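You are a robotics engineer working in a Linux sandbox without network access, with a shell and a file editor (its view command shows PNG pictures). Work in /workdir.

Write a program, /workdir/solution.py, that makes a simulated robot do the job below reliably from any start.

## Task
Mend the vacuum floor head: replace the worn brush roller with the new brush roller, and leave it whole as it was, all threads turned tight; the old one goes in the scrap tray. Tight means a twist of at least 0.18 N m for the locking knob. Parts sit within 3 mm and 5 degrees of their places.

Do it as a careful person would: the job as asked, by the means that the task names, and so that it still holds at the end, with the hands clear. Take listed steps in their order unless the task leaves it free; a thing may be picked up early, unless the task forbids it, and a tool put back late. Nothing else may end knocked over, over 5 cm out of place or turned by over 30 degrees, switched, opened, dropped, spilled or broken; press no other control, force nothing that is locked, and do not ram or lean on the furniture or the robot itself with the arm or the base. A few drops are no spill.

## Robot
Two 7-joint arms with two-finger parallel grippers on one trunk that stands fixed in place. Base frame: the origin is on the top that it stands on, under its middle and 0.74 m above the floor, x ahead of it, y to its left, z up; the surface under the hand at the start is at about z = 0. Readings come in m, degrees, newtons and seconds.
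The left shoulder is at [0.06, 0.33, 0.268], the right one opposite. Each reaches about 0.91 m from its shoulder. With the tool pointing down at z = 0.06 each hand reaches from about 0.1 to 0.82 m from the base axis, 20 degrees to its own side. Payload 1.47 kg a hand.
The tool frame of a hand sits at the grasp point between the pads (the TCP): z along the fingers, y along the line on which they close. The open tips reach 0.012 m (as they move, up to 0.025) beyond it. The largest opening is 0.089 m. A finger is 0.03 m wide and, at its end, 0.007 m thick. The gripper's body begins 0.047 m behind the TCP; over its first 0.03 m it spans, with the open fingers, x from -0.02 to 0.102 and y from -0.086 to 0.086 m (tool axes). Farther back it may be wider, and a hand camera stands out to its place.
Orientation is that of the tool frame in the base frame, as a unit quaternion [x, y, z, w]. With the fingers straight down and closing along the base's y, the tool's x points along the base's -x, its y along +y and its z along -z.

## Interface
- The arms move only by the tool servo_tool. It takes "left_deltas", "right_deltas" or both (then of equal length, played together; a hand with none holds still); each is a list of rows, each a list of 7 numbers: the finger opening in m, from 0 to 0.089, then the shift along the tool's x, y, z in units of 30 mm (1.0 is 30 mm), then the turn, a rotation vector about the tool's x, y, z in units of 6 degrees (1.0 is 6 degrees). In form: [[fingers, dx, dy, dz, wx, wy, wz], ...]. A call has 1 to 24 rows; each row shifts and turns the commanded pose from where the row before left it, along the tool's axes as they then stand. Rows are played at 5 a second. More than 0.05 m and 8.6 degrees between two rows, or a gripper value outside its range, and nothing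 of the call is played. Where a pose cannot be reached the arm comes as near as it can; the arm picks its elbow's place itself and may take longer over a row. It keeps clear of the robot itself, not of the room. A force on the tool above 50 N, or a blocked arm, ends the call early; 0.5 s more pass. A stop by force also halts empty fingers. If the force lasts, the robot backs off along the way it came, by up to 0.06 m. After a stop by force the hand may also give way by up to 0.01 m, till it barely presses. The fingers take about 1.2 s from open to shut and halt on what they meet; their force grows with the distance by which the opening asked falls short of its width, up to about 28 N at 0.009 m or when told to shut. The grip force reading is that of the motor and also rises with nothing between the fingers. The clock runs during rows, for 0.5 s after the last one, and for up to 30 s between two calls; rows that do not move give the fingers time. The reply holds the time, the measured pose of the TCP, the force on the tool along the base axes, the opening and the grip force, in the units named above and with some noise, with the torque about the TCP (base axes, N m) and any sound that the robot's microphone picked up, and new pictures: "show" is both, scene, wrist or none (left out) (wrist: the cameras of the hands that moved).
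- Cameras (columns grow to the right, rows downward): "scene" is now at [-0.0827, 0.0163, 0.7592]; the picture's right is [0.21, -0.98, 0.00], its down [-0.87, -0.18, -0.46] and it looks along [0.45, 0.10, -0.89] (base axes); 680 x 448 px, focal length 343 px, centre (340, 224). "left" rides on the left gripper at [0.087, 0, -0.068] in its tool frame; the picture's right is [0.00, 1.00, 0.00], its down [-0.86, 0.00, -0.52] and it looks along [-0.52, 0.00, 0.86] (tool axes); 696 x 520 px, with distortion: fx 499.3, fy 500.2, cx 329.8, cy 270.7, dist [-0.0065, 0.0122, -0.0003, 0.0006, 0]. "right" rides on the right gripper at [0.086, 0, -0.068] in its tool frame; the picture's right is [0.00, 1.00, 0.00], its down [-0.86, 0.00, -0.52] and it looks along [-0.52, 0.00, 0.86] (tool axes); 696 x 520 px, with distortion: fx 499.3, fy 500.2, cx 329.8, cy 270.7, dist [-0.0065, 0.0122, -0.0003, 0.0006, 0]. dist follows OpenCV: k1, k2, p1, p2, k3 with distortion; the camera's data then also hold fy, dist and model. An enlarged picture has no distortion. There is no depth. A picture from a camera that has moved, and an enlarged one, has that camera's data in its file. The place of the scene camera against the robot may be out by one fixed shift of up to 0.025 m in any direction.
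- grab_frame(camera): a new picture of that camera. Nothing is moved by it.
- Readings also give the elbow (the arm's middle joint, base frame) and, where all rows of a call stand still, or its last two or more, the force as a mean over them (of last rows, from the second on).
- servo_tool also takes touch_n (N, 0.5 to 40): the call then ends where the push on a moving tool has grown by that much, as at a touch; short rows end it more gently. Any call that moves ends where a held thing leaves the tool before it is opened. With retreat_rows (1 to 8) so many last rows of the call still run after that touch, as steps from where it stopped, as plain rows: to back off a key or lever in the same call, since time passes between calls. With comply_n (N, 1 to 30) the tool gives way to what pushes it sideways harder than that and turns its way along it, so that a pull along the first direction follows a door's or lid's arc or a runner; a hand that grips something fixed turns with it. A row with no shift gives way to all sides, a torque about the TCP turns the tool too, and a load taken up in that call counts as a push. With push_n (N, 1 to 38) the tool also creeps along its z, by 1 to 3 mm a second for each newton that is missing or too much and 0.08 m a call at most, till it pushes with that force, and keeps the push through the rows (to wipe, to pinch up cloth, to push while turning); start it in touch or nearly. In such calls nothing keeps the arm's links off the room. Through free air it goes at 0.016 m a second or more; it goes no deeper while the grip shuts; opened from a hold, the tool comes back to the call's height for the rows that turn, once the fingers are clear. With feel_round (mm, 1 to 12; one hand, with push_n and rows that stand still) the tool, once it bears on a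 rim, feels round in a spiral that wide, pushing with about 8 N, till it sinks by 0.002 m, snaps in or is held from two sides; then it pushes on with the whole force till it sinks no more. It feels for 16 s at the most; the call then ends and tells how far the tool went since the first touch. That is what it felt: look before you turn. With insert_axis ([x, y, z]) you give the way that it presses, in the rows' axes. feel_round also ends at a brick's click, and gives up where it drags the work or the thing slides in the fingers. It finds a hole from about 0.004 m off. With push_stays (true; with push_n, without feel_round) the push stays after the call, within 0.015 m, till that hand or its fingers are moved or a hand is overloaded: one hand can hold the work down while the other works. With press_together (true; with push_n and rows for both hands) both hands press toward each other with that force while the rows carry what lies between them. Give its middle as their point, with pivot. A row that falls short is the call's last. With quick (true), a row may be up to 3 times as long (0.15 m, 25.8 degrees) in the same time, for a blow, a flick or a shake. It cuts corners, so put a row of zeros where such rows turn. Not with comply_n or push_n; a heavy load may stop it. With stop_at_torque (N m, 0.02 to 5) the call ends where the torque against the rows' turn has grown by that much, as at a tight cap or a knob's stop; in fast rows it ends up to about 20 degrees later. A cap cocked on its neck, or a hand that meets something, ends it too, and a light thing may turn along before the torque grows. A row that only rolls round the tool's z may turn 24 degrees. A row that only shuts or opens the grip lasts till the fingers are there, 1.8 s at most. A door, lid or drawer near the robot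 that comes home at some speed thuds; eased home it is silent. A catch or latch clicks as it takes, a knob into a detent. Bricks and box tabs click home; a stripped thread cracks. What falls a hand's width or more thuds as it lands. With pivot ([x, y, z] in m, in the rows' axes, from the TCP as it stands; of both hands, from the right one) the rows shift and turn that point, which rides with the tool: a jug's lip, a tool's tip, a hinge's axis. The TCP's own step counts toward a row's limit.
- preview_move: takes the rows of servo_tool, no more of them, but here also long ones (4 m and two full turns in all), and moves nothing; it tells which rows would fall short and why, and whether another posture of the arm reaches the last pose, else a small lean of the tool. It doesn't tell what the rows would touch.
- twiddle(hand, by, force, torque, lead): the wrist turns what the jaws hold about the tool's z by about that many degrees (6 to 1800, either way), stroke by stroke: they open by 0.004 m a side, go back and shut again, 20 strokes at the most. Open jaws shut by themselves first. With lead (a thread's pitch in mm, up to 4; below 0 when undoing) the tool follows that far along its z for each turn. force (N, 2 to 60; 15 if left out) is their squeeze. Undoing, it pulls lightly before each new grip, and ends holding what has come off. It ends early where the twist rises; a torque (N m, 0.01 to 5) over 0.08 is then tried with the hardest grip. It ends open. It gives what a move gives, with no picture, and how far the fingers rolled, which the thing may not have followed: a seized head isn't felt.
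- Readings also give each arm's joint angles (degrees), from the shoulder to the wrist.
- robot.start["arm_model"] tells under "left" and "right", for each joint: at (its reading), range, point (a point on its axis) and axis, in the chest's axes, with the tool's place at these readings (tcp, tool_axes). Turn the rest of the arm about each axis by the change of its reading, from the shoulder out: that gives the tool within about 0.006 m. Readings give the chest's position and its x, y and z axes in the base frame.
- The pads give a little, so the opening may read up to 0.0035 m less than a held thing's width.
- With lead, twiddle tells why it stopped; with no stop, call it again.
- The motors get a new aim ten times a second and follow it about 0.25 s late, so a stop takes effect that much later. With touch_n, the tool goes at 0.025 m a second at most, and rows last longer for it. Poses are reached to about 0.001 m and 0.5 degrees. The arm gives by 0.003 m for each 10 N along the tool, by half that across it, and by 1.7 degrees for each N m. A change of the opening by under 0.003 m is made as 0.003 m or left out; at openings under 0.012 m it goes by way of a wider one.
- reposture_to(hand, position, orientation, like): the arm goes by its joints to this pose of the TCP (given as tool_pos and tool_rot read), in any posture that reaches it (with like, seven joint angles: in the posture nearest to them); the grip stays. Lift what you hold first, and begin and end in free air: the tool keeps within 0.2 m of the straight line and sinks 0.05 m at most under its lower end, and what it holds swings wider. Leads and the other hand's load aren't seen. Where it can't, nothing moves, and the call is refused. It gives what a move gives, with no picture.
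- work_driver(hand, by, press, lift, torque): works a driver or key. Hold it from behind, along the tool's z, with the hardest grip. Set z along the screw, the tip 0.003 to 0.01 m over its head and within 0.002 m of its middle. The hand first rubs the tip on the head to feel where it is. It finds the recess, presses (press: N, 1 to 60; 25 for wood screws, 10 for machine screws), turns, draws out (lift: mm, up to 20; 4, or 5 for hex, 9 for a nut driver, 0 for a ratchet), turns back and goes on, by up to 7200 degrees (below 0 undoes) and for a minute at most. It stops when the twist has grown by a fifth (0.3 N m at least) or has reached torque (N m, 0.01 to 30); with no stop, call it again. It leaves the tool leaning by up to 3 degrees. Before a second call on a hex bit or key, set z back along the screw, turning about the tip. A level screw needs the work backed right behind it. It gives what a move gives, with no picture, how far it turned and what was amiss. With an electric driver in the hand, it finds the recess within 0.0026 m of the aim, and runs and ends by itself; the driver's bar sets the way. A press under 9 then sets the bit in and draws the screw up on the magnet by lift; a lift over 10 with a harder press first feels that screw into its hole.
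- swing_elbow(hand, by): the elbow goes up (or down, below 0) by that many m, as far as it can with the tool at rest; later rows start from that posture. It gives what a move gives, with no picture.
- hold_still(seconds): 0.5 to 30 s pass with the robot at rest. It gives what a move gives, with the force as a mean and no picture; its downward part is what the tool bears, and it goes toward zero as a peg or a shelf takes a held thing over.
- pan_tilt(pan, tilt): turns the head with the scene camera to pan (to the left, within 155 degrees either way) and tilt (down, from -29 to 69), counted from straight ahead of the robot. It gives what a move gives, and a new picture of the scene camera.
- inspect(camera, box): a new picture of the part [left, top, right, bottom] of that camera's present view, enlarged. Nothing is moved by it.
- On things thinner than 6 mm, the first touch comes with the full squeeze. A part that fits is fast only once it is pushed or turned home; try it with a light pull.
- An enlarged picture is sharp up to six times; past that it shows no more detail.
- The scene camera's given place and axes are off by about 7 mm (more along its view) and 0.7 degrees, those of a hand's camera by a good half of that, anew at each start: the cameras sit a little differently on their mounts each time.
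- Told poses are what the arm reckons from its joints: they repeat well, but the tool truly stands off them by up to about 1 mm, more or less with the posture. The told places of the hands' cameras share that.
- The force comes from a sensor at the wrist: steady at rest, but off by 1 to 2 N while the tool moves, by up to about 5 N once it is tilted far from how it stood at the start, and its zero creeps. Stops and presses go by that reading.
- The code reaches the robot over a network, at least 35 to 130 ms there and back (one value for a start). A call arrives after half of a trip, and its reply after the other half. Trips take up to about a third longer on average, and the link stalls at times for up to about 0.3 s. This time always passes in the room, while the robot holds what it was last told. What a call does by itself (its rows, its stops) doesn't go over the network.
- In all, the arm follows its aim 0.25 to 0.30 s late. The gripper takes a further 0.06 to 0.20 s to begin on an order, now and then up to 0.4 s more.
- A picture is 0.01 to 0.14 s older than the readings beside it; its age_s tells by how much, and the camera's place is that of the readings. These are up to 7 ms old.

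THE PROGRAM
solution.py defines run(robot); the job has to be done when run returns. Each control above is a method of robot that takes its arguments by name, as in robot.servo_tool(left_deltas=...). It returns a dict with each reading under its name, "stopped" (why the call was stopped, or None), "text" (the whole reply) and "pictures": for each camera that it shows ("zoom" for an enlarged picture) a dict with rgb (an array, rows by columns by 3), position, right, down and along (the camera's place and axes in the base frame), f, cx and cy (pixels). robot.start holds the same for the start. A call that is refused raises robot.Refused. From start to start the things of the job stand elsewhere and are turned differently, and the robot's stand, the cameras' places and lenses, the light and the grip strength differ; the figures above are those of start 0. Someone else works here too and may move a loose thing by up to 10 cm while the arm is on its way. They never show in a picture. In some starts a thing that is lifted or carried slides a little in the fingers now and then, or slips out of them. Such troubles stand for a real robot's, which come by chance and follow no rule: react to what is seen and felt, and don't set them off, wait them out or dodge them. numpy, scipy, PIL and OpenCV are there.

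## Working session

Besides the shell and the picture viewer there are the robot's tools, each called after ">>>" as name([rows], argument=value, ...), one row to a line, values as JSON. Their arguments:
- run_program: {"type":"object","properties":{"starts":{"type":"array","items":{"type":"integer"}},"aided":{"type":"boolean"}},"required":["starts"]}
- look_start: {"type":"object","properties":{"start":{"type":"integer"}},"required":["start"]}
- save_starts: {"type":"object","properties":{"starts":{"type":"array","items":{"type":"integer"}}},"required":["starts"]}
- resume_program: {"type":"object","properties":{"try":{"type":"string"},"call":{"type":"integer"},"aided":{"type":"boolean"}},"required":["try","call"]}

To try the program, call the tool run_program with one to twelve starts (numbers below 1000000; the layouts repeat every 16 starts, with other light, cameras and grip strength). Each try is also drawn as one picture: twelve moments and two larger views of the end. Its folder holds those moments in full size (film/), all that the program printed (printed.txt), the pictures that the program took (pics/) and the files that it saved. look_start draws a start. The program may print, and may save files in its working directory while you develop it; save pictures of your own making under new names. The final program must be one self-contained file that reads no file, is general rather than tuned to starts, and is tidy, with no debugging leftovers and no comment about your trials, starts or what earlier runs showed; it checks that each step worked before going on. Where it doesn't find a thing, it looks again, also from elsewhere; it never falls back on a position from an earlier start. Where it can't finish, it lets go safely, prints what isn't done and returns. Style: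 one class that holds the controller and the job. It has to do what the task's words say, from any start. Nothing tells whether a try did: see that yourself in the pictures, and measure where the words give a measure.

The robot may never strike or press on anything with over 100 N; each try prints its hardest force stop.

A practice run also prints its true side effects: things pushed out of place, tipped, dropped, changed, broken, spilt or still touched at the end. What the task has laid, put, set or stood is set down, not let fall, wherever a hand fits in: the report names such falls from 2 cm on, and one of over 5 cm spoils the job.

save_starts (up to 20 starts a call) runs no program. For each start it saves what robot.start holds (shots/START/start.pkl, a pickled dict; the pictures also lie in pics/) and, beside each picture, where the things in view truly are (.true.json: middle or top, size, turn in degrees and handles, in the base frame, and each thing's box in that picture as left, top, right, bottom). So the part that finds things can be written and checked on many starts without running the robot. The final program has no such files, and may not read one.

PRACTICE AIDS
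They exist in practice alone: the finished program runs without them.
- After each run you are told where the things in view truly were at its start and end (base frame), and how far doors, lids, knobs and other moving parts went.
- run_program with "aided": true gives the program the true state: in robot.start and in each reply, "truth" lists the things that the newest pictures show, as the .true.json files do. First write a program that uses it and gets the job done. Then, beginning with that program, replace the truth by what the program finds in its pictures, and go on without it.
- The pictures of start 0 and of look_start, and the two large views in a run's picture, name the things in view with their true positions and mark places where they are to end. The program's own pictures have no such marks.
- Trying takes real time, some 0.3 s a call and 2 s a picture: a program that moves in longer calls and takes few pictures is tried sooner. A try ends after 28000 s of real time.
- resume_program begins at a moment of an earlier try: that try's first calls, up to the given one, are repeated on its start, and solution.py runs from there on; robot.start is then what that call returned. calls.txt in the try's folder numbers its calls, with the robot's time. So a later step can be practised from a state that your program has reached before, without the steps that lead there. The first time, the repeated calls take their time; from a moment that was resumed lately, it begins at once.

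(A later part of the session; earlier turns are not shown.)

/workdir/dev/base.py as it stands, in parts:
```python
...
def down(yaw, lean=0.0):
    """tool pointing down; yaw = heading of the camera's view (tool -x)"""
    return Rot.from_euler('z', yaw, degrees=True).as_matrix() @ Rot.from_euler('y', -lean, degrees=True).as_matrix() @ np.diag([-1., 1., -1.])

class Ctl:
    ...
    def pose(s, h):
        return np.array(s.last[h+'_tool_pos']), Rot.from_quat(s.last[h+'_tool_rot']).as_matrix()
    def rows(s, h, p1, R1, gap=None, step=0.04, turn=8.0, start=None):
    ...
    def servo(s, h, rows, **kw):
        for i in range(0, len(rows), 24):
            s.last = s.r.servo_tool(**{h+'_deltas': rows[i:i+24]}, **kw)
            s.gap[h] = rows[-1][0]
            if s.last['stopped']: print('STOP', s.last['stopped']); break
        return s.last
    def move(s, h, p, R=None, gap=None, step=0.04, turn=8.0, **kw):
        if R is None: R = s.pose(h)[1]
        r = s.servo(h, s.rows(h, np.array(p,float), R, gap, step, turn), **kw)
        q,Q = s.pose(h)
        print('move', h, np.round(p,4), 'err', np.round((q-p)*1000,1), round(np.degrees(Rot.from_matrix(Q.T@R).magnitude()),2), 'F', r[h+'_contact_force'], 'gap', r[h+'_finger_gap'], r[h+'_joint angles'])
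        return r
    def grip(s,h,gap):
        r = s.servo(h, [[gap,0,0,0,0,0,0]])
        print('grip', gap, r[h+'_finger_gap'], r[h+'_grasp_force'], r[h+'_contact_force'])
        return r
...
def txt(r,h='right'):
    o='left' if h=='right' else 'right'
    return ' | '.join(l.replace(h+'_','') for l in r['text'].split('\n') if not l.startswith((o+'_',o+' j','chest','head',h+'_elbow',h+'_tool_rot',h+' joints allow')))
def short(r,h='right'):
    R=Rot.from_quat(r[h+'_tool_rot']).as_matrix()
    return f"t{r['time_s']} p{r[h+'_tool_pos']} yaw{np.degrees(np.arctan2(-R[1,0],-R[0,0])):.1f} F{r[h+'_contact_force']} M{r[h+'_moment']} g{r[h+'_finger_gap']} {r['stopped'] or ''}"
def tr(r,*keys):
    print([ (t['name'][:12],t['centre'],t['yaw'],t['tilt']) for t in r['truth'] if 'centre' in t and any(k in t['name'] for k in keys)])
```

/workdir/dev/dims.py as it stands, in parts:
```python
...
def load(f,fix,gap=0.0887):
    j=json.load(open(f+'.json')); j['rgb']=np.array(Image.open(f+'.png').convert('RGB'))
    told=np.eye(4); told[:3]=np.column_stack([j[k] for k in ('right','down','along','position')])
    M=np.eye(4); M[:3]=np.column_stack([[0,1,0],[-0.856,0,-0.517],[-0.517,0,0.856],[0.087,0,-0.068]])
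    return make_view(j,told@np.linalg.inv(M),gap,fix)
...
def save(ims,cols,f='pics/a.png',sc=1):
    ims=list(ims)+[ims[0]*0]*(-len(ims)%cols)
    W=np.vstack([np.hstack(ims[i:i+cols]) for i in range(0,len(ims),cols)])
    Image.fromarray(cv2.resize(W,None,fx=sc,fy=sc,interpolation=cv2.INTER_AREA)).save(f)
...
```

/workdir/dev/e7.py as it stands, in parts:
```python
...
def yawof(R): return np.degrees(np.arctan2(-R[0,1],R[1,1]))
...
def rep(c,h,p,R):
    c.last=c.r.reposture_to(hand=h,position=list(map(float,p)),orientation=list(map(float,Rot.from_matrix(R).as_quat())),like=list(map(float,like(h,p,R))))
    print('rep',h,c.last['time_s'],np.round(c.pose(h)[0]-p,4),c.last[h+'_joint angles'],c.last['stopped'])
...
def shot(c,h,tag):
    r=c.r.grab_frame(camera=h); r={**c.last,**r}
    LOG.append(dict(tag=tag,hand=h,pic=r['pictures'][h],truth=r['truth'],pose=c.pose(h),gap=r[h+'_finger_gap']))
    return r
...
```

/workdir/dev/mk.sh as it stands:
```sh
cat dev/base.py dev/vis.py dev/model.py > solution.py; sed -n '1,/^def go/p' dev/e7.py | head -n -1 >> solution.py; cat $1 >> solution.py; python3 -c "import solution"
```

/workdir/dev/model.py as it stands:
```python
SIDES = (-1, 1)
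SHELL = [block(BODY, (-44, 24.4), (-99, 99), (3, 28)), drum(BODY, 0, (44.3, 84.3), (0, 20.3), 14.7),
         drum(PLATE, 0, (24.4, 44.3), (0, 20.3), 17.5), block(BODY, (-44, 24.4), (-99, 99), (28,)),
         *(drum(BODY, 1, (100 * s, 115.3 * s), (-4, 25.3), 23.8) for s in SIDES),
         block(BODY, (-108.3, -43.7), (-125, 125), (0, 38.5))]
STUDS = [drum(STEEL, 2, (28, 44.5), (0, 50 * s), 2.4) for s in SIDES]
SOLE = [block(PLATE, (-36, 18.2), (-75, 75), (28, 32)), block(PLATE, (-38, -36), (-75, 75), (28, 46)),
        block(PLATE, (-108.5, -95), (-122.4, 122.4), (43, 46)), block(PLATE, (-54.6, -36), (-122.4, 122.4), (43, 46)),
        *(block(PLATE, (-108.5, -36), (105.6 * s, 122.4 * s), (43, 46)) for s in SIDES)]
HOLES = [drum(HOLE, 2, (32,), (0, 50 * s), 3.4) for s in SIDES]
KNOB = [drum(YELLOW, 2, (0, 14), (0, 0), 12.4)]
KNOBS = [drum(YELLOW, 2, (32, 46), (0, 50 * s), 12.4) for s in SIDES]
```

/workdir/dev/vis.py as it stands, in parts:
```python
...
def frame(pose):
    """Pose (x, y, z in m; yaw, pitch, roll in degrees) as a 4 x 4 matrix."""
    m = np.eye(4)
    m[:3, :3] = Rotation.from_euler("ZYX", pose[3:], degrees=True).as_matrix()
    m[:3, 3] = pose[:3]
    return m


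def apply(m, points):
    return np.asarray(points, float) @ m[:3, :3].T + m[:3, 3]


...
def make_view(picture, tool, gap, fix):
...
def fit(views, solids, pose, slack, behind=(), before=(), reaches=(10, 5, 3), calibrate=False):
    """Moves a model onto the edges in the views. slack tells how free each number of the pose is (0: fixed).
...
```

View /workdir/runs/013_start0/film.png

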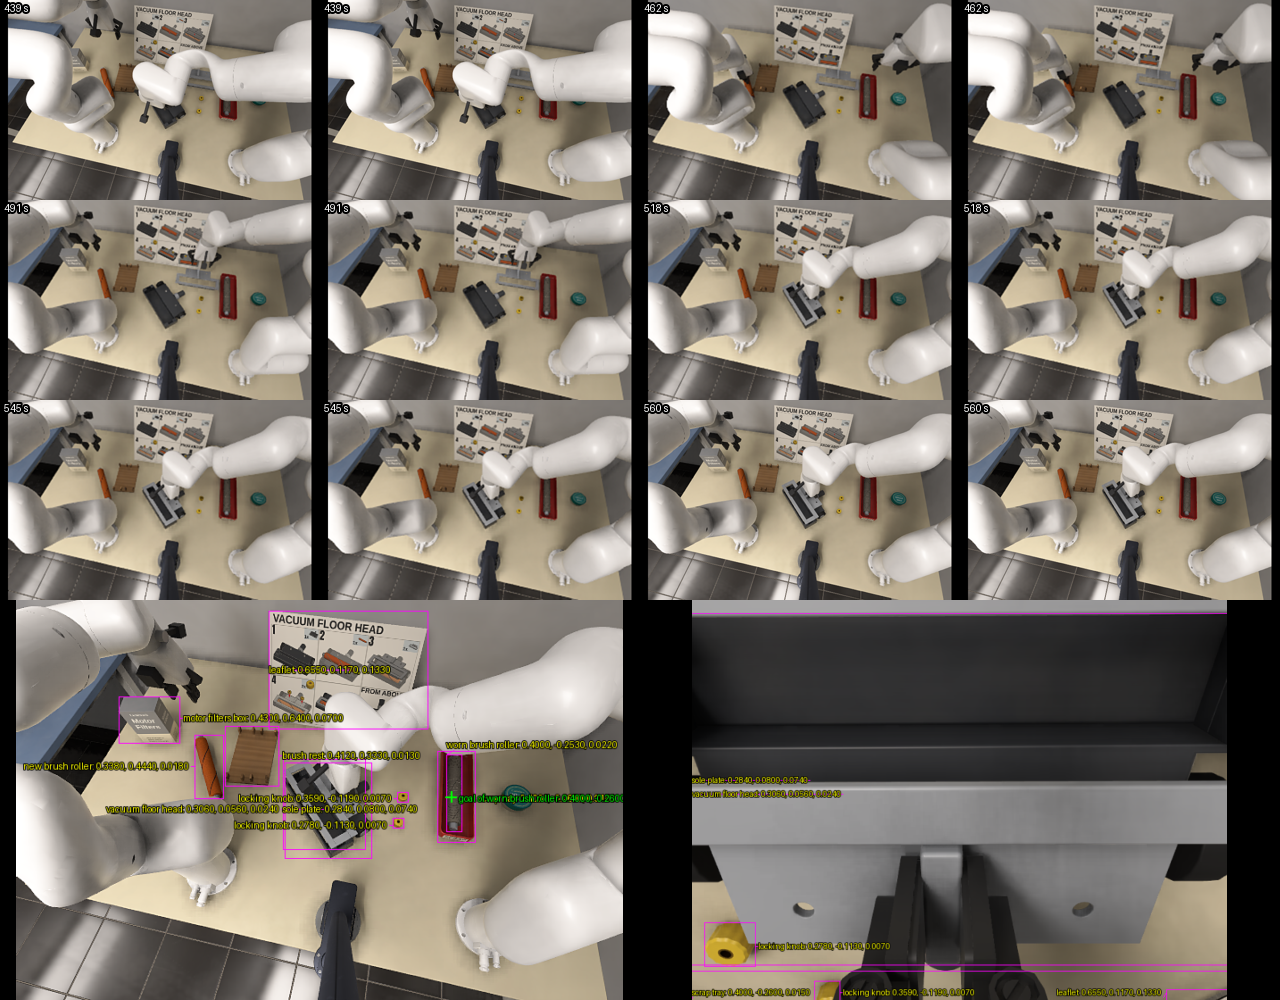

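```bash
cd /workdir
cat > dev/e10.py <<'EOF'
FIX=np.array([0.0016,-0.001,-0.0049,0.1,-0.15,-0.17])
def view(c,h):
    r=shot(c,h,'x'); T=np.eye(4); T[:3,3],T[:3,:3]=c.pose(h)
    return make_view(r['pictures'][h],T,r[h+'_finger_gap'],FIX),r
def go(robot):
    c=Ctl(robot); h='right'; c.gap[h]=0
    print(short(c.last,h))
    FL=(0.02,0.02,0,10,0,0)
    H=np.array([0.3152,0.0460,0,-48,0,0])
    for dx,dy,da in ((1.5,0,0),(0,2,0),(-2,-1.5,0),(0,0,0.7),(1,0,-1.5),(0,1,3),(0,0,0)):
        g=apply(frame(H),[-0.012+dx/1000,dy/1000,0.06])
        c.servo(h,c.rows(h,g+[0,0,0.02],down(H[3]+da)))
        r=c.servo(h,c.rows(h,g+[0,0,-0.004],down(H[3]+da),step=0.002),touch_n=3); print('TRY',dx,dy,da,np.round((c.pose(h)[0]-g)@frame(H)[:3,:3]*1000,1),short(r,h)[:110]); 
        if c.pose(h)[0][2]>0.065:
            r=c.servo(h,[[0,0,0,0,0,0,0]]*3,push_n=8,feel_round=4); print('FEEL',np.round((c.pose(h)[0]-g)@frame(H)[:3,:3]*1000,1),txt(r,h))
        r=shot(c,h,'x'); tr(r,'head','plate')
        if (dx,dy,da)==(0,0,0): break
        c.servo(h,c.rows(h,c.pose(h)[0]+[0,0,0.02],c.pose(h)[1]))
    c.grip(h,0.03); c.move(h,c.pose(h)[0]+[0,0,0.09],gap=0.04); v,r=view(c,h)
    H,s,n=fit([v],SHELL+SOLE,H,FL); print('head',H,s,n)
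    K=np.array([0.359,-0.119,0,0,0,0])
    rep(c,h,K[:3]+[0,0,0.07],down(180)); v,r=view(c,h); K,s,n=fit([v],KNOB,K,(0.02,0.02,0,0,0,0)); print('knob',K,s,n)
    c.move(h,K[:3]+[0,0,0.028],down(180),touch_n=4); c.grip(h,0); c.move(h,K[:3]+[0,0,0.12],down(180))
    S=apply(frame(H),[0,0.05,0]); c.move(h,S+[0,0,0.10],down(180)); v,r=view(c,h)
    for dx,dy in ((0,0),(1,0),(2,0),(3,0),(-1,0),(-2,0),(-3,0),(0,1),(0,2),(0,-1),(0,-2),(0,0)):
        g=S+[dx/1000,dy/1000,0.06]
        c.servo(h,c.rows(h,g+[0,0,0.018],down(180)))
        r=c.servo(h,c.rows(h,g,down(180),step=0.002),touch_n=3); print('KNOB',dx,dy,np.round((c.pose(h)[0]-g)*1000,1),short(r,h)[:110])
        if (dx,dy) in ((0,0),): r=shot(c,h,'x'); tr(r,'head','knob')
        c.servo(h,c.rows(h,c.pose(h)[0]+[0,0,0.012],c.pose(h)[1]))
EOF
sh dev/mk.sh dev/e10.py
```

```text
(no output)
```

>>> resume_program(try="runs/013_start0", call=194, aided=true)

```text
start 0: the program ran to its end; ended at 665 s after 82 calls; force stops 0; side effects: wj lock0 is still touched; picture: runs/014_start0/film.png
truly, at the start (base frame, m): vacuum floor head middle [0.306, 0.059, 0.024], turned -137.0 degrees; new brush roller middle [0.344, 0.428, 0.018], turned -146.0 degrees; sole plate middle [0.284, 0.083, 0.037], turned -137.0 degrees; locking knob middle [0.352, 0.084, 0.039], turned -137.0 degrees; locking knob middle [0.278, 0.016, 0.039], turned -137.0 degrees; worn brush roller middle [0.264, 0.105, 0.026], turned -137.0 degrees; scrap tray top [0.4, -0.26, 0.004], turned -90.0 degrees; brush rest middle [0.412, 0.333, 0.013], turned -84.0 degrees; scrap tray middle [0.4, -0.26, 0.015], turned -90.0 degrees; motor filters box middle [0.43, 0.64, 0.07], turned -78.0 degrees; leaflet middle [0.655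, 0.117, 0.133], turned -90.0 degrees; wheel wax tin lid middle [0.41, -0.42, 0.027], turned -90.0 degrees; wheel wax tin middle [0.41, -0.42, 0.013], turned -90.0 degrees
truly, at the end (base frame, m): vacuum floor head middle [0.304, 0.059, 0.024], turned -138.0 degrees; new brush roller middle [0.338, 0.444, 0.018], turned -146.0 degrees; sole plate middle [0.282, 0.085, 0.037], turned -138.0 degrees; locking knob middle [0.35, 0.084, 0.059], turned -36.0 degrees; locking knob middle [0.278, -0.113, 0.007], turned 10.0 degrees; worn brush roller middle [0.4, -0.253, 0.022], turned 180.0 degrees; scrap tray top [0.4, -0.26, 0.004], turned -90.0 degrees; motor filters box middle [0.43, 0.64, 0.07], turned -78.0 degrees; brush rest middle [0.412, 0.333, 0.013], turned -83.0 degrees; leaflet middle [0.655, 0.117, 0.133], turned -90.0 degrees; scrap tray middle [0.4, -0.26, 0.015], turned -90.0 degrees
```

```bash
cd /workdir && cut -c1-560 runs/014_start0/log.txt | grep -v ^STOP; tail -1 runs/014_start0/calls.txt
```

```text
t500.8 p[0.3071, 0.055, 0.0851] yaw-47.9 F[0.2, 0.0, -1.1] M[-0.01, 0.02, -0.01] g0.012 
TRY 1.5 0 0 [ 0.5  0.7 15.7] t503.3 p[0.309, 0.0539, 0.0757] yaw-48.4 F[0.2, 0.2, 0.8] M[0.01, -0.05, 0.0] g0.012 stopped in row 5 (right h
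FEEL [-2.3 -2.4 -0.4] time_s: 510.0 | tool_pos: [0.3048, 0.0539, 0.0596] | contact_force: [-0.7, -0.9, 3.2] | mean force: [-0.01, -0.27, 6.06] | moment: [-0.01, 0.06, -0.01] | finger_gap: 0.012 | grasp_force: 28.2 | joint angles: [31.9, 14.7, 25.5, 131.3, -10.9, 35.8, -66.8] | the right tool went since the first touch: [-0.0047, -0.0005, -0.0162] | stopped in row 3 (right hand): it sank and bears again, or is held from two sides; the commanded pose is now the measured one
[('vacuum floor', [0.304, 0.054, 0.024], -138.0, 0), ('sole plate', [0.282, 0.079, 0.037], -138.0, 0)]
TRY 0 2 0 [ 0.1  1.1 15.6] t513.5 p[0.3095, 0.0569, 0.0756] yaw-47.8 F[-0.2, 0.1, 0.7] M[-0.04, -0.07, 0.0] g0.012 stopped in row 5 (righ
FEEL [-0.2 -3.9 -1.1] time_s: 523.7 | tool_pos: [0.3056, 0.0538, 0.0589] | contact_force: [-0.2, -0.5, 1.0] | mean force: [-0.27, -0.18, 6.51] | moment: [0.01, 0.18, 0.03] | finger_gap: 0.012 | grasp_force: 28.2 | joint angles: [31.3, 15.0, 25.9, 131.1, -10.9, 35.9, -66.6] | the right tool went since the first touch: [-0.0043, -0.0035, -0.0166] | stopped in row 3 (right hand): it sank and bears again, or is held from two sides; the commanded pose is now the measured one
[('vacuum floor', [0.304, 0.054, 0.024], -138.0, 0), ('sole plate', [0.283, 0.079, 0.037], -138.0, 0)]
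TRY -2 -1.5 0 [ 0.4  0.  14. ] t527.4 p[0.305, 0.0551, 0.074] yaw-48.0 F[-0.2, 0.2, -0.4] M[-0.05, -0.06, -0.01] g0.012 stopped in row 6 (rig
FEEL [ 0.5  0.6 -2.8] time_s: 545.5 | tool_pos: [0.3055, 0.0554, 0.0572] | contact_force: [0.4, 0.4, 7.4] | mean force: [-0.25, -0.4, 6.93] | moment: [-0.23, -0.16, 0.18] | finger_gap: 0.012 | grasp_force: 27.8 | joint angles: [30.9, 15.4, 26.4, 131.1, -11.9, 35.4, -65.7] | the right tool went since the first touch: [0.0002, -0.0006, -0.0015]
[('vacuum floor', [0.305, 0.056, 0.024], -138.0, 0), ('sole plate', [0.283, 0.08, 0.037], -138.0, 0)]
TRY 0 0 0.7 [ 0.4  0.6 13.4] t549.2 p[0.3079, 0.055, 0.0734] yaw-47.0 F[0.0, 0.3, 0.1] M[-0.02, -0.08, -0.01] g0.012 stopped in row 5 (righ
FEEL [-2.9 -2.1 -2.8] time_s: 555.8 | tool_pos: [0.3037, 0.0557, 0.0572] | contact_force: [-0.1, -0.6, 1.2] | mean force: [-0.23, -0.33, 5.97] | moment: [0.01, -0.03, -0.04] | finger_gap: 0.012 | grasp_force: 27.6 | joint angles: [30.6, 15.4, 26.9, 131.1, -12.0, 35.7, -65.9] | the right tool went since the first touch: [-0.0047, -0.0003, -0.016] | stopped in row 3 (right hand): it sank and bears again, or is held from two sides; the commanded pose is now the measured one
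[('vacuum floor', [0.303, 0.055, 0.024], -138.0, 0), ('sole plate', [0.281, 0.08, 0.037], -138.0, 0)]
TRY 1 0 -1.5 [ 0.1  0.4 13.3] t559.8 p[0.3082, 0.0544, 0.0733] yaw-49.7 F[-0.7, -0.1, 0.7] M[0.0, -0.12, 0.01] g0.012 stopped in row 6 (righ
FEEL [-4.2  0.2 -2.6] time_s: 575.0 | tool_pos: [0.3052, 0.0574, 0.0574] | contact_force: [-0.9, 0.2, 1.8] | mean force: [-0.59, -0.51, 6.61] | moment: [0.02, 0.06, 0.09] | finger_gap: 0.012 | grasp_force: 28.0 | joint angles: [30.4, 15.6, 27.1, 130.9, -12.5, 35.4, -63.7] | the right tool went since the first touch: [-0.0035, 0.0025, -0.0159] | stopped in row 3 (right hand): it sank and bears again, or is held from two sides; the commanded pose is now the measured one
[('vacuum floor', [0.304, 0.057, 0.024], -139.0, 0), ('sole plate', [0.283, 0.083, 0.037], -139.0, 0)]
TRY 0 1 3 [-0.   1.2 13.6] t578.8 p[0.3088, 0.0564, 0.0736] yaw-45.0 F[-0.2, -0.3, 0.7] M[0.0, -0.07, -0.01] g0.012 stopped in row 6 (rig
FEEL [-5.5 -2.6  6.3] time_s: 592.2 | tool_pos: [0.3023, 0.058, 0.0663] | contact_force: [-0.3, 0.1, -0.4] | mean force: [0.35, 0.1, 7.05] | moment: [-0.03, -0.07, -0.01] | finger_gap: 0.012 | grasp_force: 28.1 | joint angles: [29.7, 16.2, 28.5, 127.6, -10.9, 41.8, -66.5] | the right tool went since the first touch: [-0.0067, 0.0014, -0.0071] | stopped in row 3 (right hand): it sank and bears again, or is held from two sides; the commanded pose is now the measured one
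[('vacuum floor', [0.301, 0.057, 0.024], -139.0, 0), ('sole plate', [0.279, 0.082, 0.046], -138.0, 3)]
TRY 0 0 0 [ 0.1  0.5 13.8] t595.8 p[0.3076, 0.0552, 0.0738] yaw-48.2 F[-0.5, 0.5, 0.4] M[-0.1, -0.12, -0.01] g0.012 stopped in row 5 (rig
FEEL [-5.2  0.8 -2.7] time_s: 607.0 | tool_pos: [0.3043, 0.0593, 0.0573] | contact_force: [-0.6, 0.0, 0.5] | mean force: [-0.38, -0.37, 6.56] | moment: [-0.02, -0.13, 0.01] | finger_gap: 0.012 | grasp_force: 27.4 | joint angles: [29.7, 16.1, 28.1, 130.3, -12.9, 36.1, -64.6] | the right tool went since the first touch: [-0.004, 0.0035, -0.0162] | stopped in row 3 (right hand): it sank and bears again, or is held from two sides; the commanded pose is now the measured one
[('vacuum floor', [0.303, 0.059, 0.024], -138.0, 0), ('sole plate', [0.281, 0.084, 0.037], -138.0, 0)]
grip 0.03 0.03 0.0 [-0.5, 0.1, 0.0]
move right [0.3044 0.0595 0.1472] err [-0.2  0.4  0.6] 0.16 F [-0.3, -0.2, 0.1] gap 0.04 [26.8, 4.6, 31.6, 126.4, -3.2, 49.7, -71.5]
head [  0.31298034   0.05032599   0.         -48.42855222   0.
   0.        ] 0.6377816291161178 577
rep right 612.9 [-0.0001  0.0002  0.0003] [34.5, -2.5, 0.8, 149.7, 0.1, 32.9, 35.2] None
knob [ 0.36005169 -0.11938101  0.          0.          0.          0.        ] 0.8043478260869565 46
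move right [ 0.3601 -0.1194  0.028 ] err [-0.4 -0.3 -0.8] 0.26 F [0.0, 0.1, 0.2] gap 0.04 [34.0, 5.3, 1.0, 150.4, -0.1, 24.4, 35.1]
grip 0 0.0248 28.3 [-0.3, 0.0, 0.2]
move right [ 0.3601 -0.1194  0.12  ] err [ 0.5 -0.2  0. ] 0.16 F [0.0, 0.1, 0.0] gap 0.0248 [33.6, -9.8, 1.4, 147.0, 0.4, 42.9, 34.7]
move right [0.3504 0.0835 0.1   ] err [-0.4  0.9 -0.3] 0.16 F [-0.4, -0.1, -0.2] gap 0.0248 [44.1, 16.8, 11.4, 118.5, -4.6, 45.3, 58.3]
KNOB 0 0 [-0.1 -0.6  6.4] t623.4 p[0.3503, 0.0829, 0.0664] yaw180.0 F[-0.3, 0.3, 0.4] M[-0.05, -0.05, 0.0] g0.0248 stopped in row 8 (rig
[('vacuum floor', [0.304, 0.059, 0.024], -138.0, 0), ('locking knob', [0.35, 0.083, 0.045], -36.0, 0), ('locking knob', [0.278, -0.113, 0.007], 10.0, 0)]
KNOB 1 0 [ 0.3  0.6 11.6] t627.3 p[0.3517, 0.0841, 0.0716] yaw-179.9 F[-0.1, 0.4, 0.0] M[0.01, 0.02, -0.01] g0.0248 stopped in row 5 (ri
KNOB 2 0 [ 0.   0.3 12.3] t630.9 p[0.3524, 0.0838, 0.0723] yaw-180.0 F[0.0, 0.1, 0.9] M[0.0, -0.01, 0.0] g0.0248 stopped in row 6 (right
KNOB 3 0 [ 0.2  0.3 12.4] t634.5 p[0.3536, 0.0838, 0.0724] yaw-180.0 F[0.0, -0.2, 0.9] M[-0.02, -0.01, -0.01] g0.0248 stopped in row 6 (
KNOB -1 0 [ 0.9  0.7 11.8] t638.0 p[0.3503, 0.0842, 0.0718] yaw-180.0 F[-0.3, -0.3, 0.2] M[0.05, -0.05, -0.01] g0.0248 stopped in row 6 (
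KNOB -2 0 [ 0.1  0.1 12.4] t641.6 p[0.3485, 0.0836, 0.0724] yaw-180.0 F[-0.1, 0.5, 0.7] M[-0.04, -0.05, 0.0] g0.0248 stopped in row 6 (ri
KNOB -3 0 [ 0.  -0.  12.2] t645.3 p[0.3474, 0.0835, 0.0722] yaw-180.0 F[-0.6, -0.2, 1.3] M[0.0, -0.05, 0.01] g0.0248 stopped in row 6 (ri
KNOB 0 1 [ 0.  -0.6  6.2] t649.2 p[0.3504, 0.0839, 0.0662] yaw180.0 F[-0.3, -0.4, -1.2] M[0.02, -0.04, -0.01] g0.0248 stopped in row 8 (
KNOB 0 2 [ 0.   0.7 12.2] t652.8 p[0.3504, 0.0862, 0.0722] yaw-180.0 F[-0.1, 0.3, 0.8] M[-0.01, -0.04, 0.01] g0.0248 stopped in row 6 (r
KNOB 0 -1 [ 0.4  0.8 11.2] t656.3 p[0.3508, 0.0833, 0.0712] yaw-180.0 F[0.0, 0.1, 0.2] M[-0.03, 0.01, 0.01] g0.0248 stopped in row 6 (rig
KNOB 0 -2 [ 0.   0.5 12. ] t660.0 p[0.3504, 0.082, 0.072] yaw-179.9 F[-0.1, 0.9, 0.5] M[0.01, -0.03, 0.0] g0.0248 stopped in row 6 (right
KNOB 0 0 [-0.1 -0.1  6.7] t664.0 p[0.3503, 0.0834, 0.0667] yaw-180.0 F[0.0, -0.4, -0.4] M[0.04, -0.01, 0.0] g0.0248 stopped in row 8 (ri
[('vacuum floor', [0.304, 0.059, 0.024], -138.0, 0), ('locking knob', [0.35, 0.084, 0.047], -36.0, 0), ('locking knob', [0.278, -0.113, 0.007], 10.0, 0)]
276 665.0 s servo_tool
```

```bash
cd /workdir
cat > dev/e11.py <<'EOF'
def go(robot):
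    c=Ctl(robot); h='right'; c.gap[h]=0
    print(short(c.last,h))
    S=np.array([0.3504,0.0835,0]); ya=150
    for dx,dy in ((1.5,0),(0,-2.5),(-3,2),(0.9,0)):
        g=S+[dx/1000,dy/1000,0.06]
        c.servo(h,c.rows(h,g+[0,0,0.018],down(ya)))
        r=c.servo(h,c.rows(h,g,down(ya),step=0.002),touch_n=2); print('KNOB',dx,dy,np.round((c.pose(h)[0]-S)*1000,1),short(r,h)[:110])
        if c.pose(h)[0][2]>0.069:
            r=c.servo(h,[[0,0,0,0,0,0,0]]*3,push_n=5,feel_round=4); print('FEEL',np.round((c.pose(h)[0]-S)*1000,1),txt(r,h))
        r=shot(c,h,'x'); tr(r,'head','knob'); S[:2]=c.pose(h)[0][:2]
        if dx==0.9: break
        c.servo(h,c.rows(h,c.pose(h)[0]+[0,0,0.012],c.pose(h)[1]))
    # J7 positive with +wz ?
    for k in range(12):
        n=int((165-c.last[h+'_joint angles'][6])//12)
        r=c.servo(h,[[0,0,0,0,0,0,2]]*min(n,24),push_n=4,stop_at_torque=0.06); print('STROKE',n,short(r,h),r[h+'_joint angles'][6])
        r=shot(c,h,'x'); tr(r,'head','knob')
        if c.last['stopped']: break
        if k<2:
            r=c.servo(h,[[0,0,0,-0.08,0,0,0]]+[[0]*7]*3); print('PULL',r[h+'_mean force']); c.servo(h,[[0,0,0,0.04,0,0,0]])
        c.grip(h,0.036)
        c.servo(h,[[0.036,0,0,0,0,0,-4]]*12); 
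        y=yawof(c.pose(h)[1]); c.servo(h,c.rows(h,np.r_[S[:2],0.0655-0.0008*k],down(y))); c.grip(h,0)
    for k in range(14):
        r=c.servo(h,[[0]*7]*(5 if k==0 else 0)+[[0,0,0,0,0,0,0.5],[0]*7,[0]*7],push_n=15); print('TIGHT',short(r,h))
        if k%2: r=shot(c,h,'x'); tr(r,'head','knob')
    c.grip(h,0.036)
EOF
sh dev/mk.sh dev/e11.py
```

```text
(no output)
```

>>> resume_program(try="runs/014_start0", call=276, aided=true)

```text
start 0: the program ran to its end; ended at 845 s after 94 calls; force stops 0; side effects: none; picture: runs/015_start0/film.png
truly, at the start (base frame, m): vacuum floor head middle [0.306, 0.059, 0.024], turned -137.0 degrees; new brush roller middle [0.344, 0.428, 0.018], turned -146.0 degrees; sole plate middle [0.284, 0.083, 0.037], turned -137.0 degrees; locking knob middle [0.352, 0.084, 0.039], turned -137.0 degrees; locking knob middle [0.278, 0.016, 0.039], turned -137.0 degrees; worn brush roller middle [0.264, 0.105, 0.026], turned -137.0 degrees; scrap tray top [0.4, -0.26, 0.004], turned -90.0 degrees; brush rest middle [0.412, 0.333, 0.013], turned -84.0 degrees; scrap tray middle [0.4, -0.26, 0.015], turned -90.0 degrees; motor filters box middle [0.43, 0.64, 0.07], turned -78.0 degrees; leaflet middle [0.655, 0.117, 0.133], turned -90.0 degrees; wheel wax tin lid middle [0.41, -0.42, 0.027], turned -90.0 degrees; wheel wax tin middle [0.41, -0.42, 0.013], turned -90.0 degrees
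truly, at the end (base frame, m): vacuum floor head middle [0.304, 0.063, 0.024], turned -139.0 degrees; new brush roller middle [0.338, 0.444, 0.018], turned -146.0 degrees; sole plate middle [0.283, 0.088, 0.037], turned -139.0 degrees; locking knob middle [0.35, 0.086, 0.039], turned -80.0 degrees; locking knob middle [0.278, -0.113, 0.007], turned 10.0 degrees; worn brush roller middle [0.4, -0.253, 0.022], turned 180.0 degrees; scrap tray top [0.4, -0.26, 0.004], turned -90.0 degrees; brush rest middle [0.412, 0.333, 0.013], turned -83.0 degrees; motor filters box middle [0.43, 0.64, 0.07], turned -78.0 degrees; leaflet middle [0.655, 0.117, 0.133], turned -90.0 degrees; scrap tray middle [0.4, -0.26, 0.015], turned -90.0 degrees
```

```bash
cd /workdir && grep -v ^STOP runs/015_start0/log.txt | grep -v ^grip | sed -e "s/('locking knob', \[0.278, -0.113, 0.007\], 10.0, 0)//; s/; the commanded.*//; s/| finger_gap.*| the right/|/" | cut -c1-330; tail -1 runs/015_start0/calls.txt
```

```text
t665.0 p[0.3502, 0.0839, 0.0798] yaw-179.9 F[-0.1, -0.2, 0.0] M[0.03, -0.03, 0.01] g0.0248 
KNOB 1.5 0 [ 1.8  0.5 72.3] t668.3 p[0.3522, 0.084, 0.0723] yaw149.9 F[0.1, 0.4, 0.8] M[-0.03, -0.02, 0.02] g0.0248 stopped in row 6 (righ
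FEEL [-2.4 -0.7 66. ] time_s: 674.8 | tool_pos: [0.348, 0.0828, 0.066] | contact_force: [0.1, 0.4, 1.1] | mean force: [-0.27, -0.54, 4.51] | moment: [0.02, -0.03, 0.03] | tool went since the first touch: [-0.0043, -0.0015, -0.006] | stopped in row 3 (right hand): it sank and bears again, or is held from two sides
[('vacuum floor', [0.302, 0.059, 0.024], -138.0, 0), ('locking knob', [0.347, 0.083, 0.045], -66.0, 0), ]
KNOB 0 -2.5 [ 0.8 -2.  72.4] t678.4 p[0.3488, 0.0808, 0.0724] yaw149.9 F[-0.1, 0.2, 0.5] M[-0.01, -0.04, 0.0] g0.0248 stopped in row 5 (rig
FEEL [-0.2 -1.5 66.2] time_s: 681.8 | tool_pos: [0.3478, 0.0813, 0.0662] | contact_force: [0.1, -0.5, 1.6] | mean force: [0.03, -0.69, 3.98] | moment: [0.06, 0.0, -0.02] | tool went since the first touch: [-0.001, 0.0004, -0.006] | stopped in row 3 (right hand): it sank and bears again, or is held from two sides
[('vacuum floor', [0.301, 0.057, 0.024], -138.0, 0), ('locking knob', [0.347, 0.081, 0.045], -66.0, 0), ]
KNOB -3 2 [-2.7  2.  72.4] t685.3 p[0.3451, 0.0833, 0.0724] yaw149.9 F[-0.1, 0.1, 0.6] M[0.01, -0.02, -0.01] g0.0248 stopped in row 5 (ri
FEEL [ 0.6 -0.3 66.4] time_s: 691.3 | tool_pos: [0.3484, 0.081, 0.0664] | contact_force: [-0.2, 0.7, 0.9] | mean force: [-0.64, -0.39, 4.55] | moment: [-0.05, -0.06, 0.01] | tool went since the first touch: [0.003, -0.0029, -0.006] | stopped in row 3 (right hand): it sank and bears again, or is held from two sides
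[('vacuum floor', [0.302, 0.057, 0.024], -138.0, 0), ('locking knob', [0.347, 0.081, 0.045], -66.0, 0), ]
KNOB 0.9 0 [ 0.6  0.4 66.2] t695.6 p[0.349, 0.0814, 0.0662] yaw150.1 F[0.0, 0.2, 0.5] M[-0.06, 0.06, 0.02] g0.0248 stopped in row 8 (right
[('vacuum floor', [0.303, 0.057, 0.024], -137.0, 0), ('locking knob', [0.348, 0.081, 0.045], -66.0, 0), ]
STROKE 6 t697.6 p[0.3486, 0.0813, 0.066] yaw77.9 F[-0.7, -1.3, 3.0] M[0.01, 0.03, 0.02] g0.0248  155.4
[('vacuum floor', [0.303, 0.057, 0.024], -137.0, 0), ('locking knob', [0.348, 0.081, 0.045], -138.0, 0), ]
PULL [0.64, 0.8, -1.76]
STROKE 23 t714.7 p[0.3494, 0.0818, 0.0643] yaw89.8 F[-1.4, -0.2, 5.4] M[-0.09, 0.04, 0.03] g0.0248  143.8
[('vacuum floor', [0.303, 0.057, 0.024], -137.0, 0), ('locking knob', [0.349, 0.082, 0.044], -54.0, 0), ]
PULL [0.31, 0.75, 0.23]
STROKE 23 t734.7 p[0.3493, 0.0804, 0.0634] yaw101.7 F[1.5, -1.5, 3.8] M[0.0, -0.03, 0.02] g0.0248  133.0
[('vacuum floor', [0.303, 0.056, 0.024], -138.0, 0), ('locking knob', [0.349, 0.081, 0.043], 30.0, 0), ]
STROKE 24 t749.9 p[0.3492, 0.0801, 0.0631] yaw101.7 F[-0.6, -1.8, 4.6] M[0.0, -0.05, 0.02] g0.0248  133.1
[('vacuum floor', [0.303, 0.056, 0.024], -138.0, 0), ('locking knob', [0.349, 0.081, 0.042], 101.0, 0), ]
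STROKE 24 t766.7 p[0.3487, 0.0817, 0.0616] yaw101.9 F[0.0, -0.2, 3.8] M[0.0, -0.08, 0.01] g0.0248  132.6
[('vacuum floor', [0.303, 0.057, 0.024], -137.0, 0), ('locking knob', [0.348, 0.082, 0.042], 174.0, 0), ]
STROKE 24 t782.5 p[0.3489, 0.0817, 0.0624] yaw101.9 F[-1.0, 0.2, 3.5] M[0.02, 0.02, 0.03] g0.0248  132.9
[('vacuum floor', [0.303, 0.057, 0.024], -138.0, 0), ('locking knob', [0.348, 0.082, 0.041], -115.0, 0), ]
STROKE 24 t798.5 p[0.3489, 0.0818, 0.0606] yaw102.0 F[-0.5, 0.5, 3.7] M[-0.11, 0.04, 0.02] g0.0248  132.5
[('vacuum floor', [0.303, 0.057, 0.024], -138.0, 0), ('locking knob', [0.349, 0.082, 0.04], -42.0, 0), ]
STROKE 24 t813.3 p[0.3491, 0.0796, 0.0603] yaw101.8 F[0.7, -1.9, 3.0] M[0.01, -0.02, 0.03] g0.0248  132.7
[('vacuum floor', [0.303, 0.056, 0.024], -138.0, 0), ('locking knob', [0.348, 0.081, 0.039], 30.0, 0), ]
STROKE 24 t822.8 p[0.3489, 0.0807, 0.0593] yaw-58.6 F[-0.2, -1.1, 1.3] M[-0.03, -0.05, -0.01] g0.0248 stopped in row 9 (right hand): the torque grew by the amount asked
[('vacuum floor', [0.306, 0.051, 0.024], -131.0, 0), ('locking knob', [0.349, 0.08, 0.039], -59.0, 0), ]
TIGHT t825.2 p[0.3497, 0.0828, 0.059] yaw-61.1 F[-2.7, -6.0, 17.1] M[-0.26, 0.01, 0.18] g0.0248 
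TIGHT t826.7 p[0.3498, 0.0833, 0.0588] yaw-63.8 F[-0.7, -3.3, 14.9] M[-0.15, -0.01, 0.19] g0.0248 
[('vacuum floor', [0.307, 0.053, 0.024], -131.0, 0), ('locking knob', [0.349, 0.083, 0.039], -63.0, 0), ]
TIGHT t828.1 p[0.3498, 0.0833, 0.0587] yaw-66.7 F[-0.5, -2.8, 14.0] M[-0.04, 0.06, 0.34] g0.0248 
TIGHT t829.4 p[0.3498, 0.0834, 0.0586] yaw-69.6 F[-1.0, -3.3, 14.2] M[-0.09, -0.18, 0.22] g0.0248 
[('vacuum floor', [0.307, 0.054, 0.024], -131.0, 0), ('locking knob', [0.349, 0.083, 0.039], -68.0, 0), ]
TIGHT t830.8 p[0.3493, 0.0846, 0.0588] yaw-72.8 F[-0.4, -1.3, 13.5] M[-0.04, -0.02, 0.2] g0.0248 
TIGHT t832.1 p[0.3494, 0.0858, 0.0586] yaw-75.5 F[0.0, 2.0, 11.8] M[0.07, 0.15, 0.3] g0.0253 
[('vacuum floor', [0.305, 0.058, 0.024], -134.0, 0), ('locking knob', [0.349, 0.086, 0.039], -72.0, 0), ]
TIGHT t833.5 p[0.3494, 0.0858, 0.0584] yaw-78.6 F[-1.2, -0.3, 14.9] M[-0.04, -0.01, 0.35] g0.0253 
TIGHT t834.8 p[0.3496, 0.0858, 0.058] yaw-81.8 F[-0.6, -0.3, 14.2] M[-0.05, -0.05, 0.27] g0.0255 
[('vacuum floor', [0.305, 0.058, 0.024], -134.0, 0), ('locking knob', [0.349, 0.086, 0.039], -74.0, 0), ]
TIGHT t836.3 p[0.3496, 0.0858, 0.0575] yaw-84.6 F[-1.0, 0.1, 14.0] M[-0.02, 0.03, 0.26] g0.0255 
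TIGHT t837.6 p[0.3496, 0.0851, 0.0574] yaw-87.7 F[-0.6, -0.3, 15.1] M[-0.2, 0.16, 0.39] g0.0255 
[('vacuum floor', [0.305, 0.058, 0.024], -134.0, 0), ('locking knob', [0.349, 0.085, 0.039], -75.0, 0), ]
TIGHT t839.0 p[0.3501, 0.0851, 0.0574] yaw-90.6 F[0.0, -0.3, 15.1] M[-0.08, 0.23, 0.38] g0.026 
TIGHT t840.3 p[0.3504, 0.0852, 0.0573] yaw-93.4 F[-0.5, -0.4, 14.7] M[-0.02, 0.19, 0.33] g0.026 
[('vacuum floor', [0.305, 0.061, 0.024], -137.0, 0), ('locking knob', [0.35, 0.086, 0.039], -79.0, 0), ]
TIGHT t841.7 p[0.3503, 0.0847, 0.0571] yaw-96.8 F[0.6, -1.2, 15.8] M[-0.15, 0.35, 0.36] g0.026 
TIGHT t843.0 p[0.3503, 0.085, 0.0571] yaw-99.9 F[1.1, -0.5, 13.2] M[-0.17, 0.09, 0.32] g0.026 
[('vacuum floor', [0.304, 0.063, 0.024], -139.0, 0), ('locking knob', [0.35, 0.086, 0.039], -80.0, 0), ]
370 845.3 s servo_tool
```

```bash
cd /workdir
python3 - <<'EOF'
import sys; sys.path.insert(0,'dev')
from dims import *
ims=[]
for s in ('010_start2','011_start5','011_start8','011_start9','011_start12','011_start13'):
    L=[l for l in pickle.load(open(f'runs/{s}/log.pkl','rb')) if l['tag']=='survey']
    ims+=[L[i]['pic']['rgb'][::-1,::-1] for i in (0,2,3,1)]
save(ims,4,sc=0.6)
EOF
```

```text
(no output)
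```

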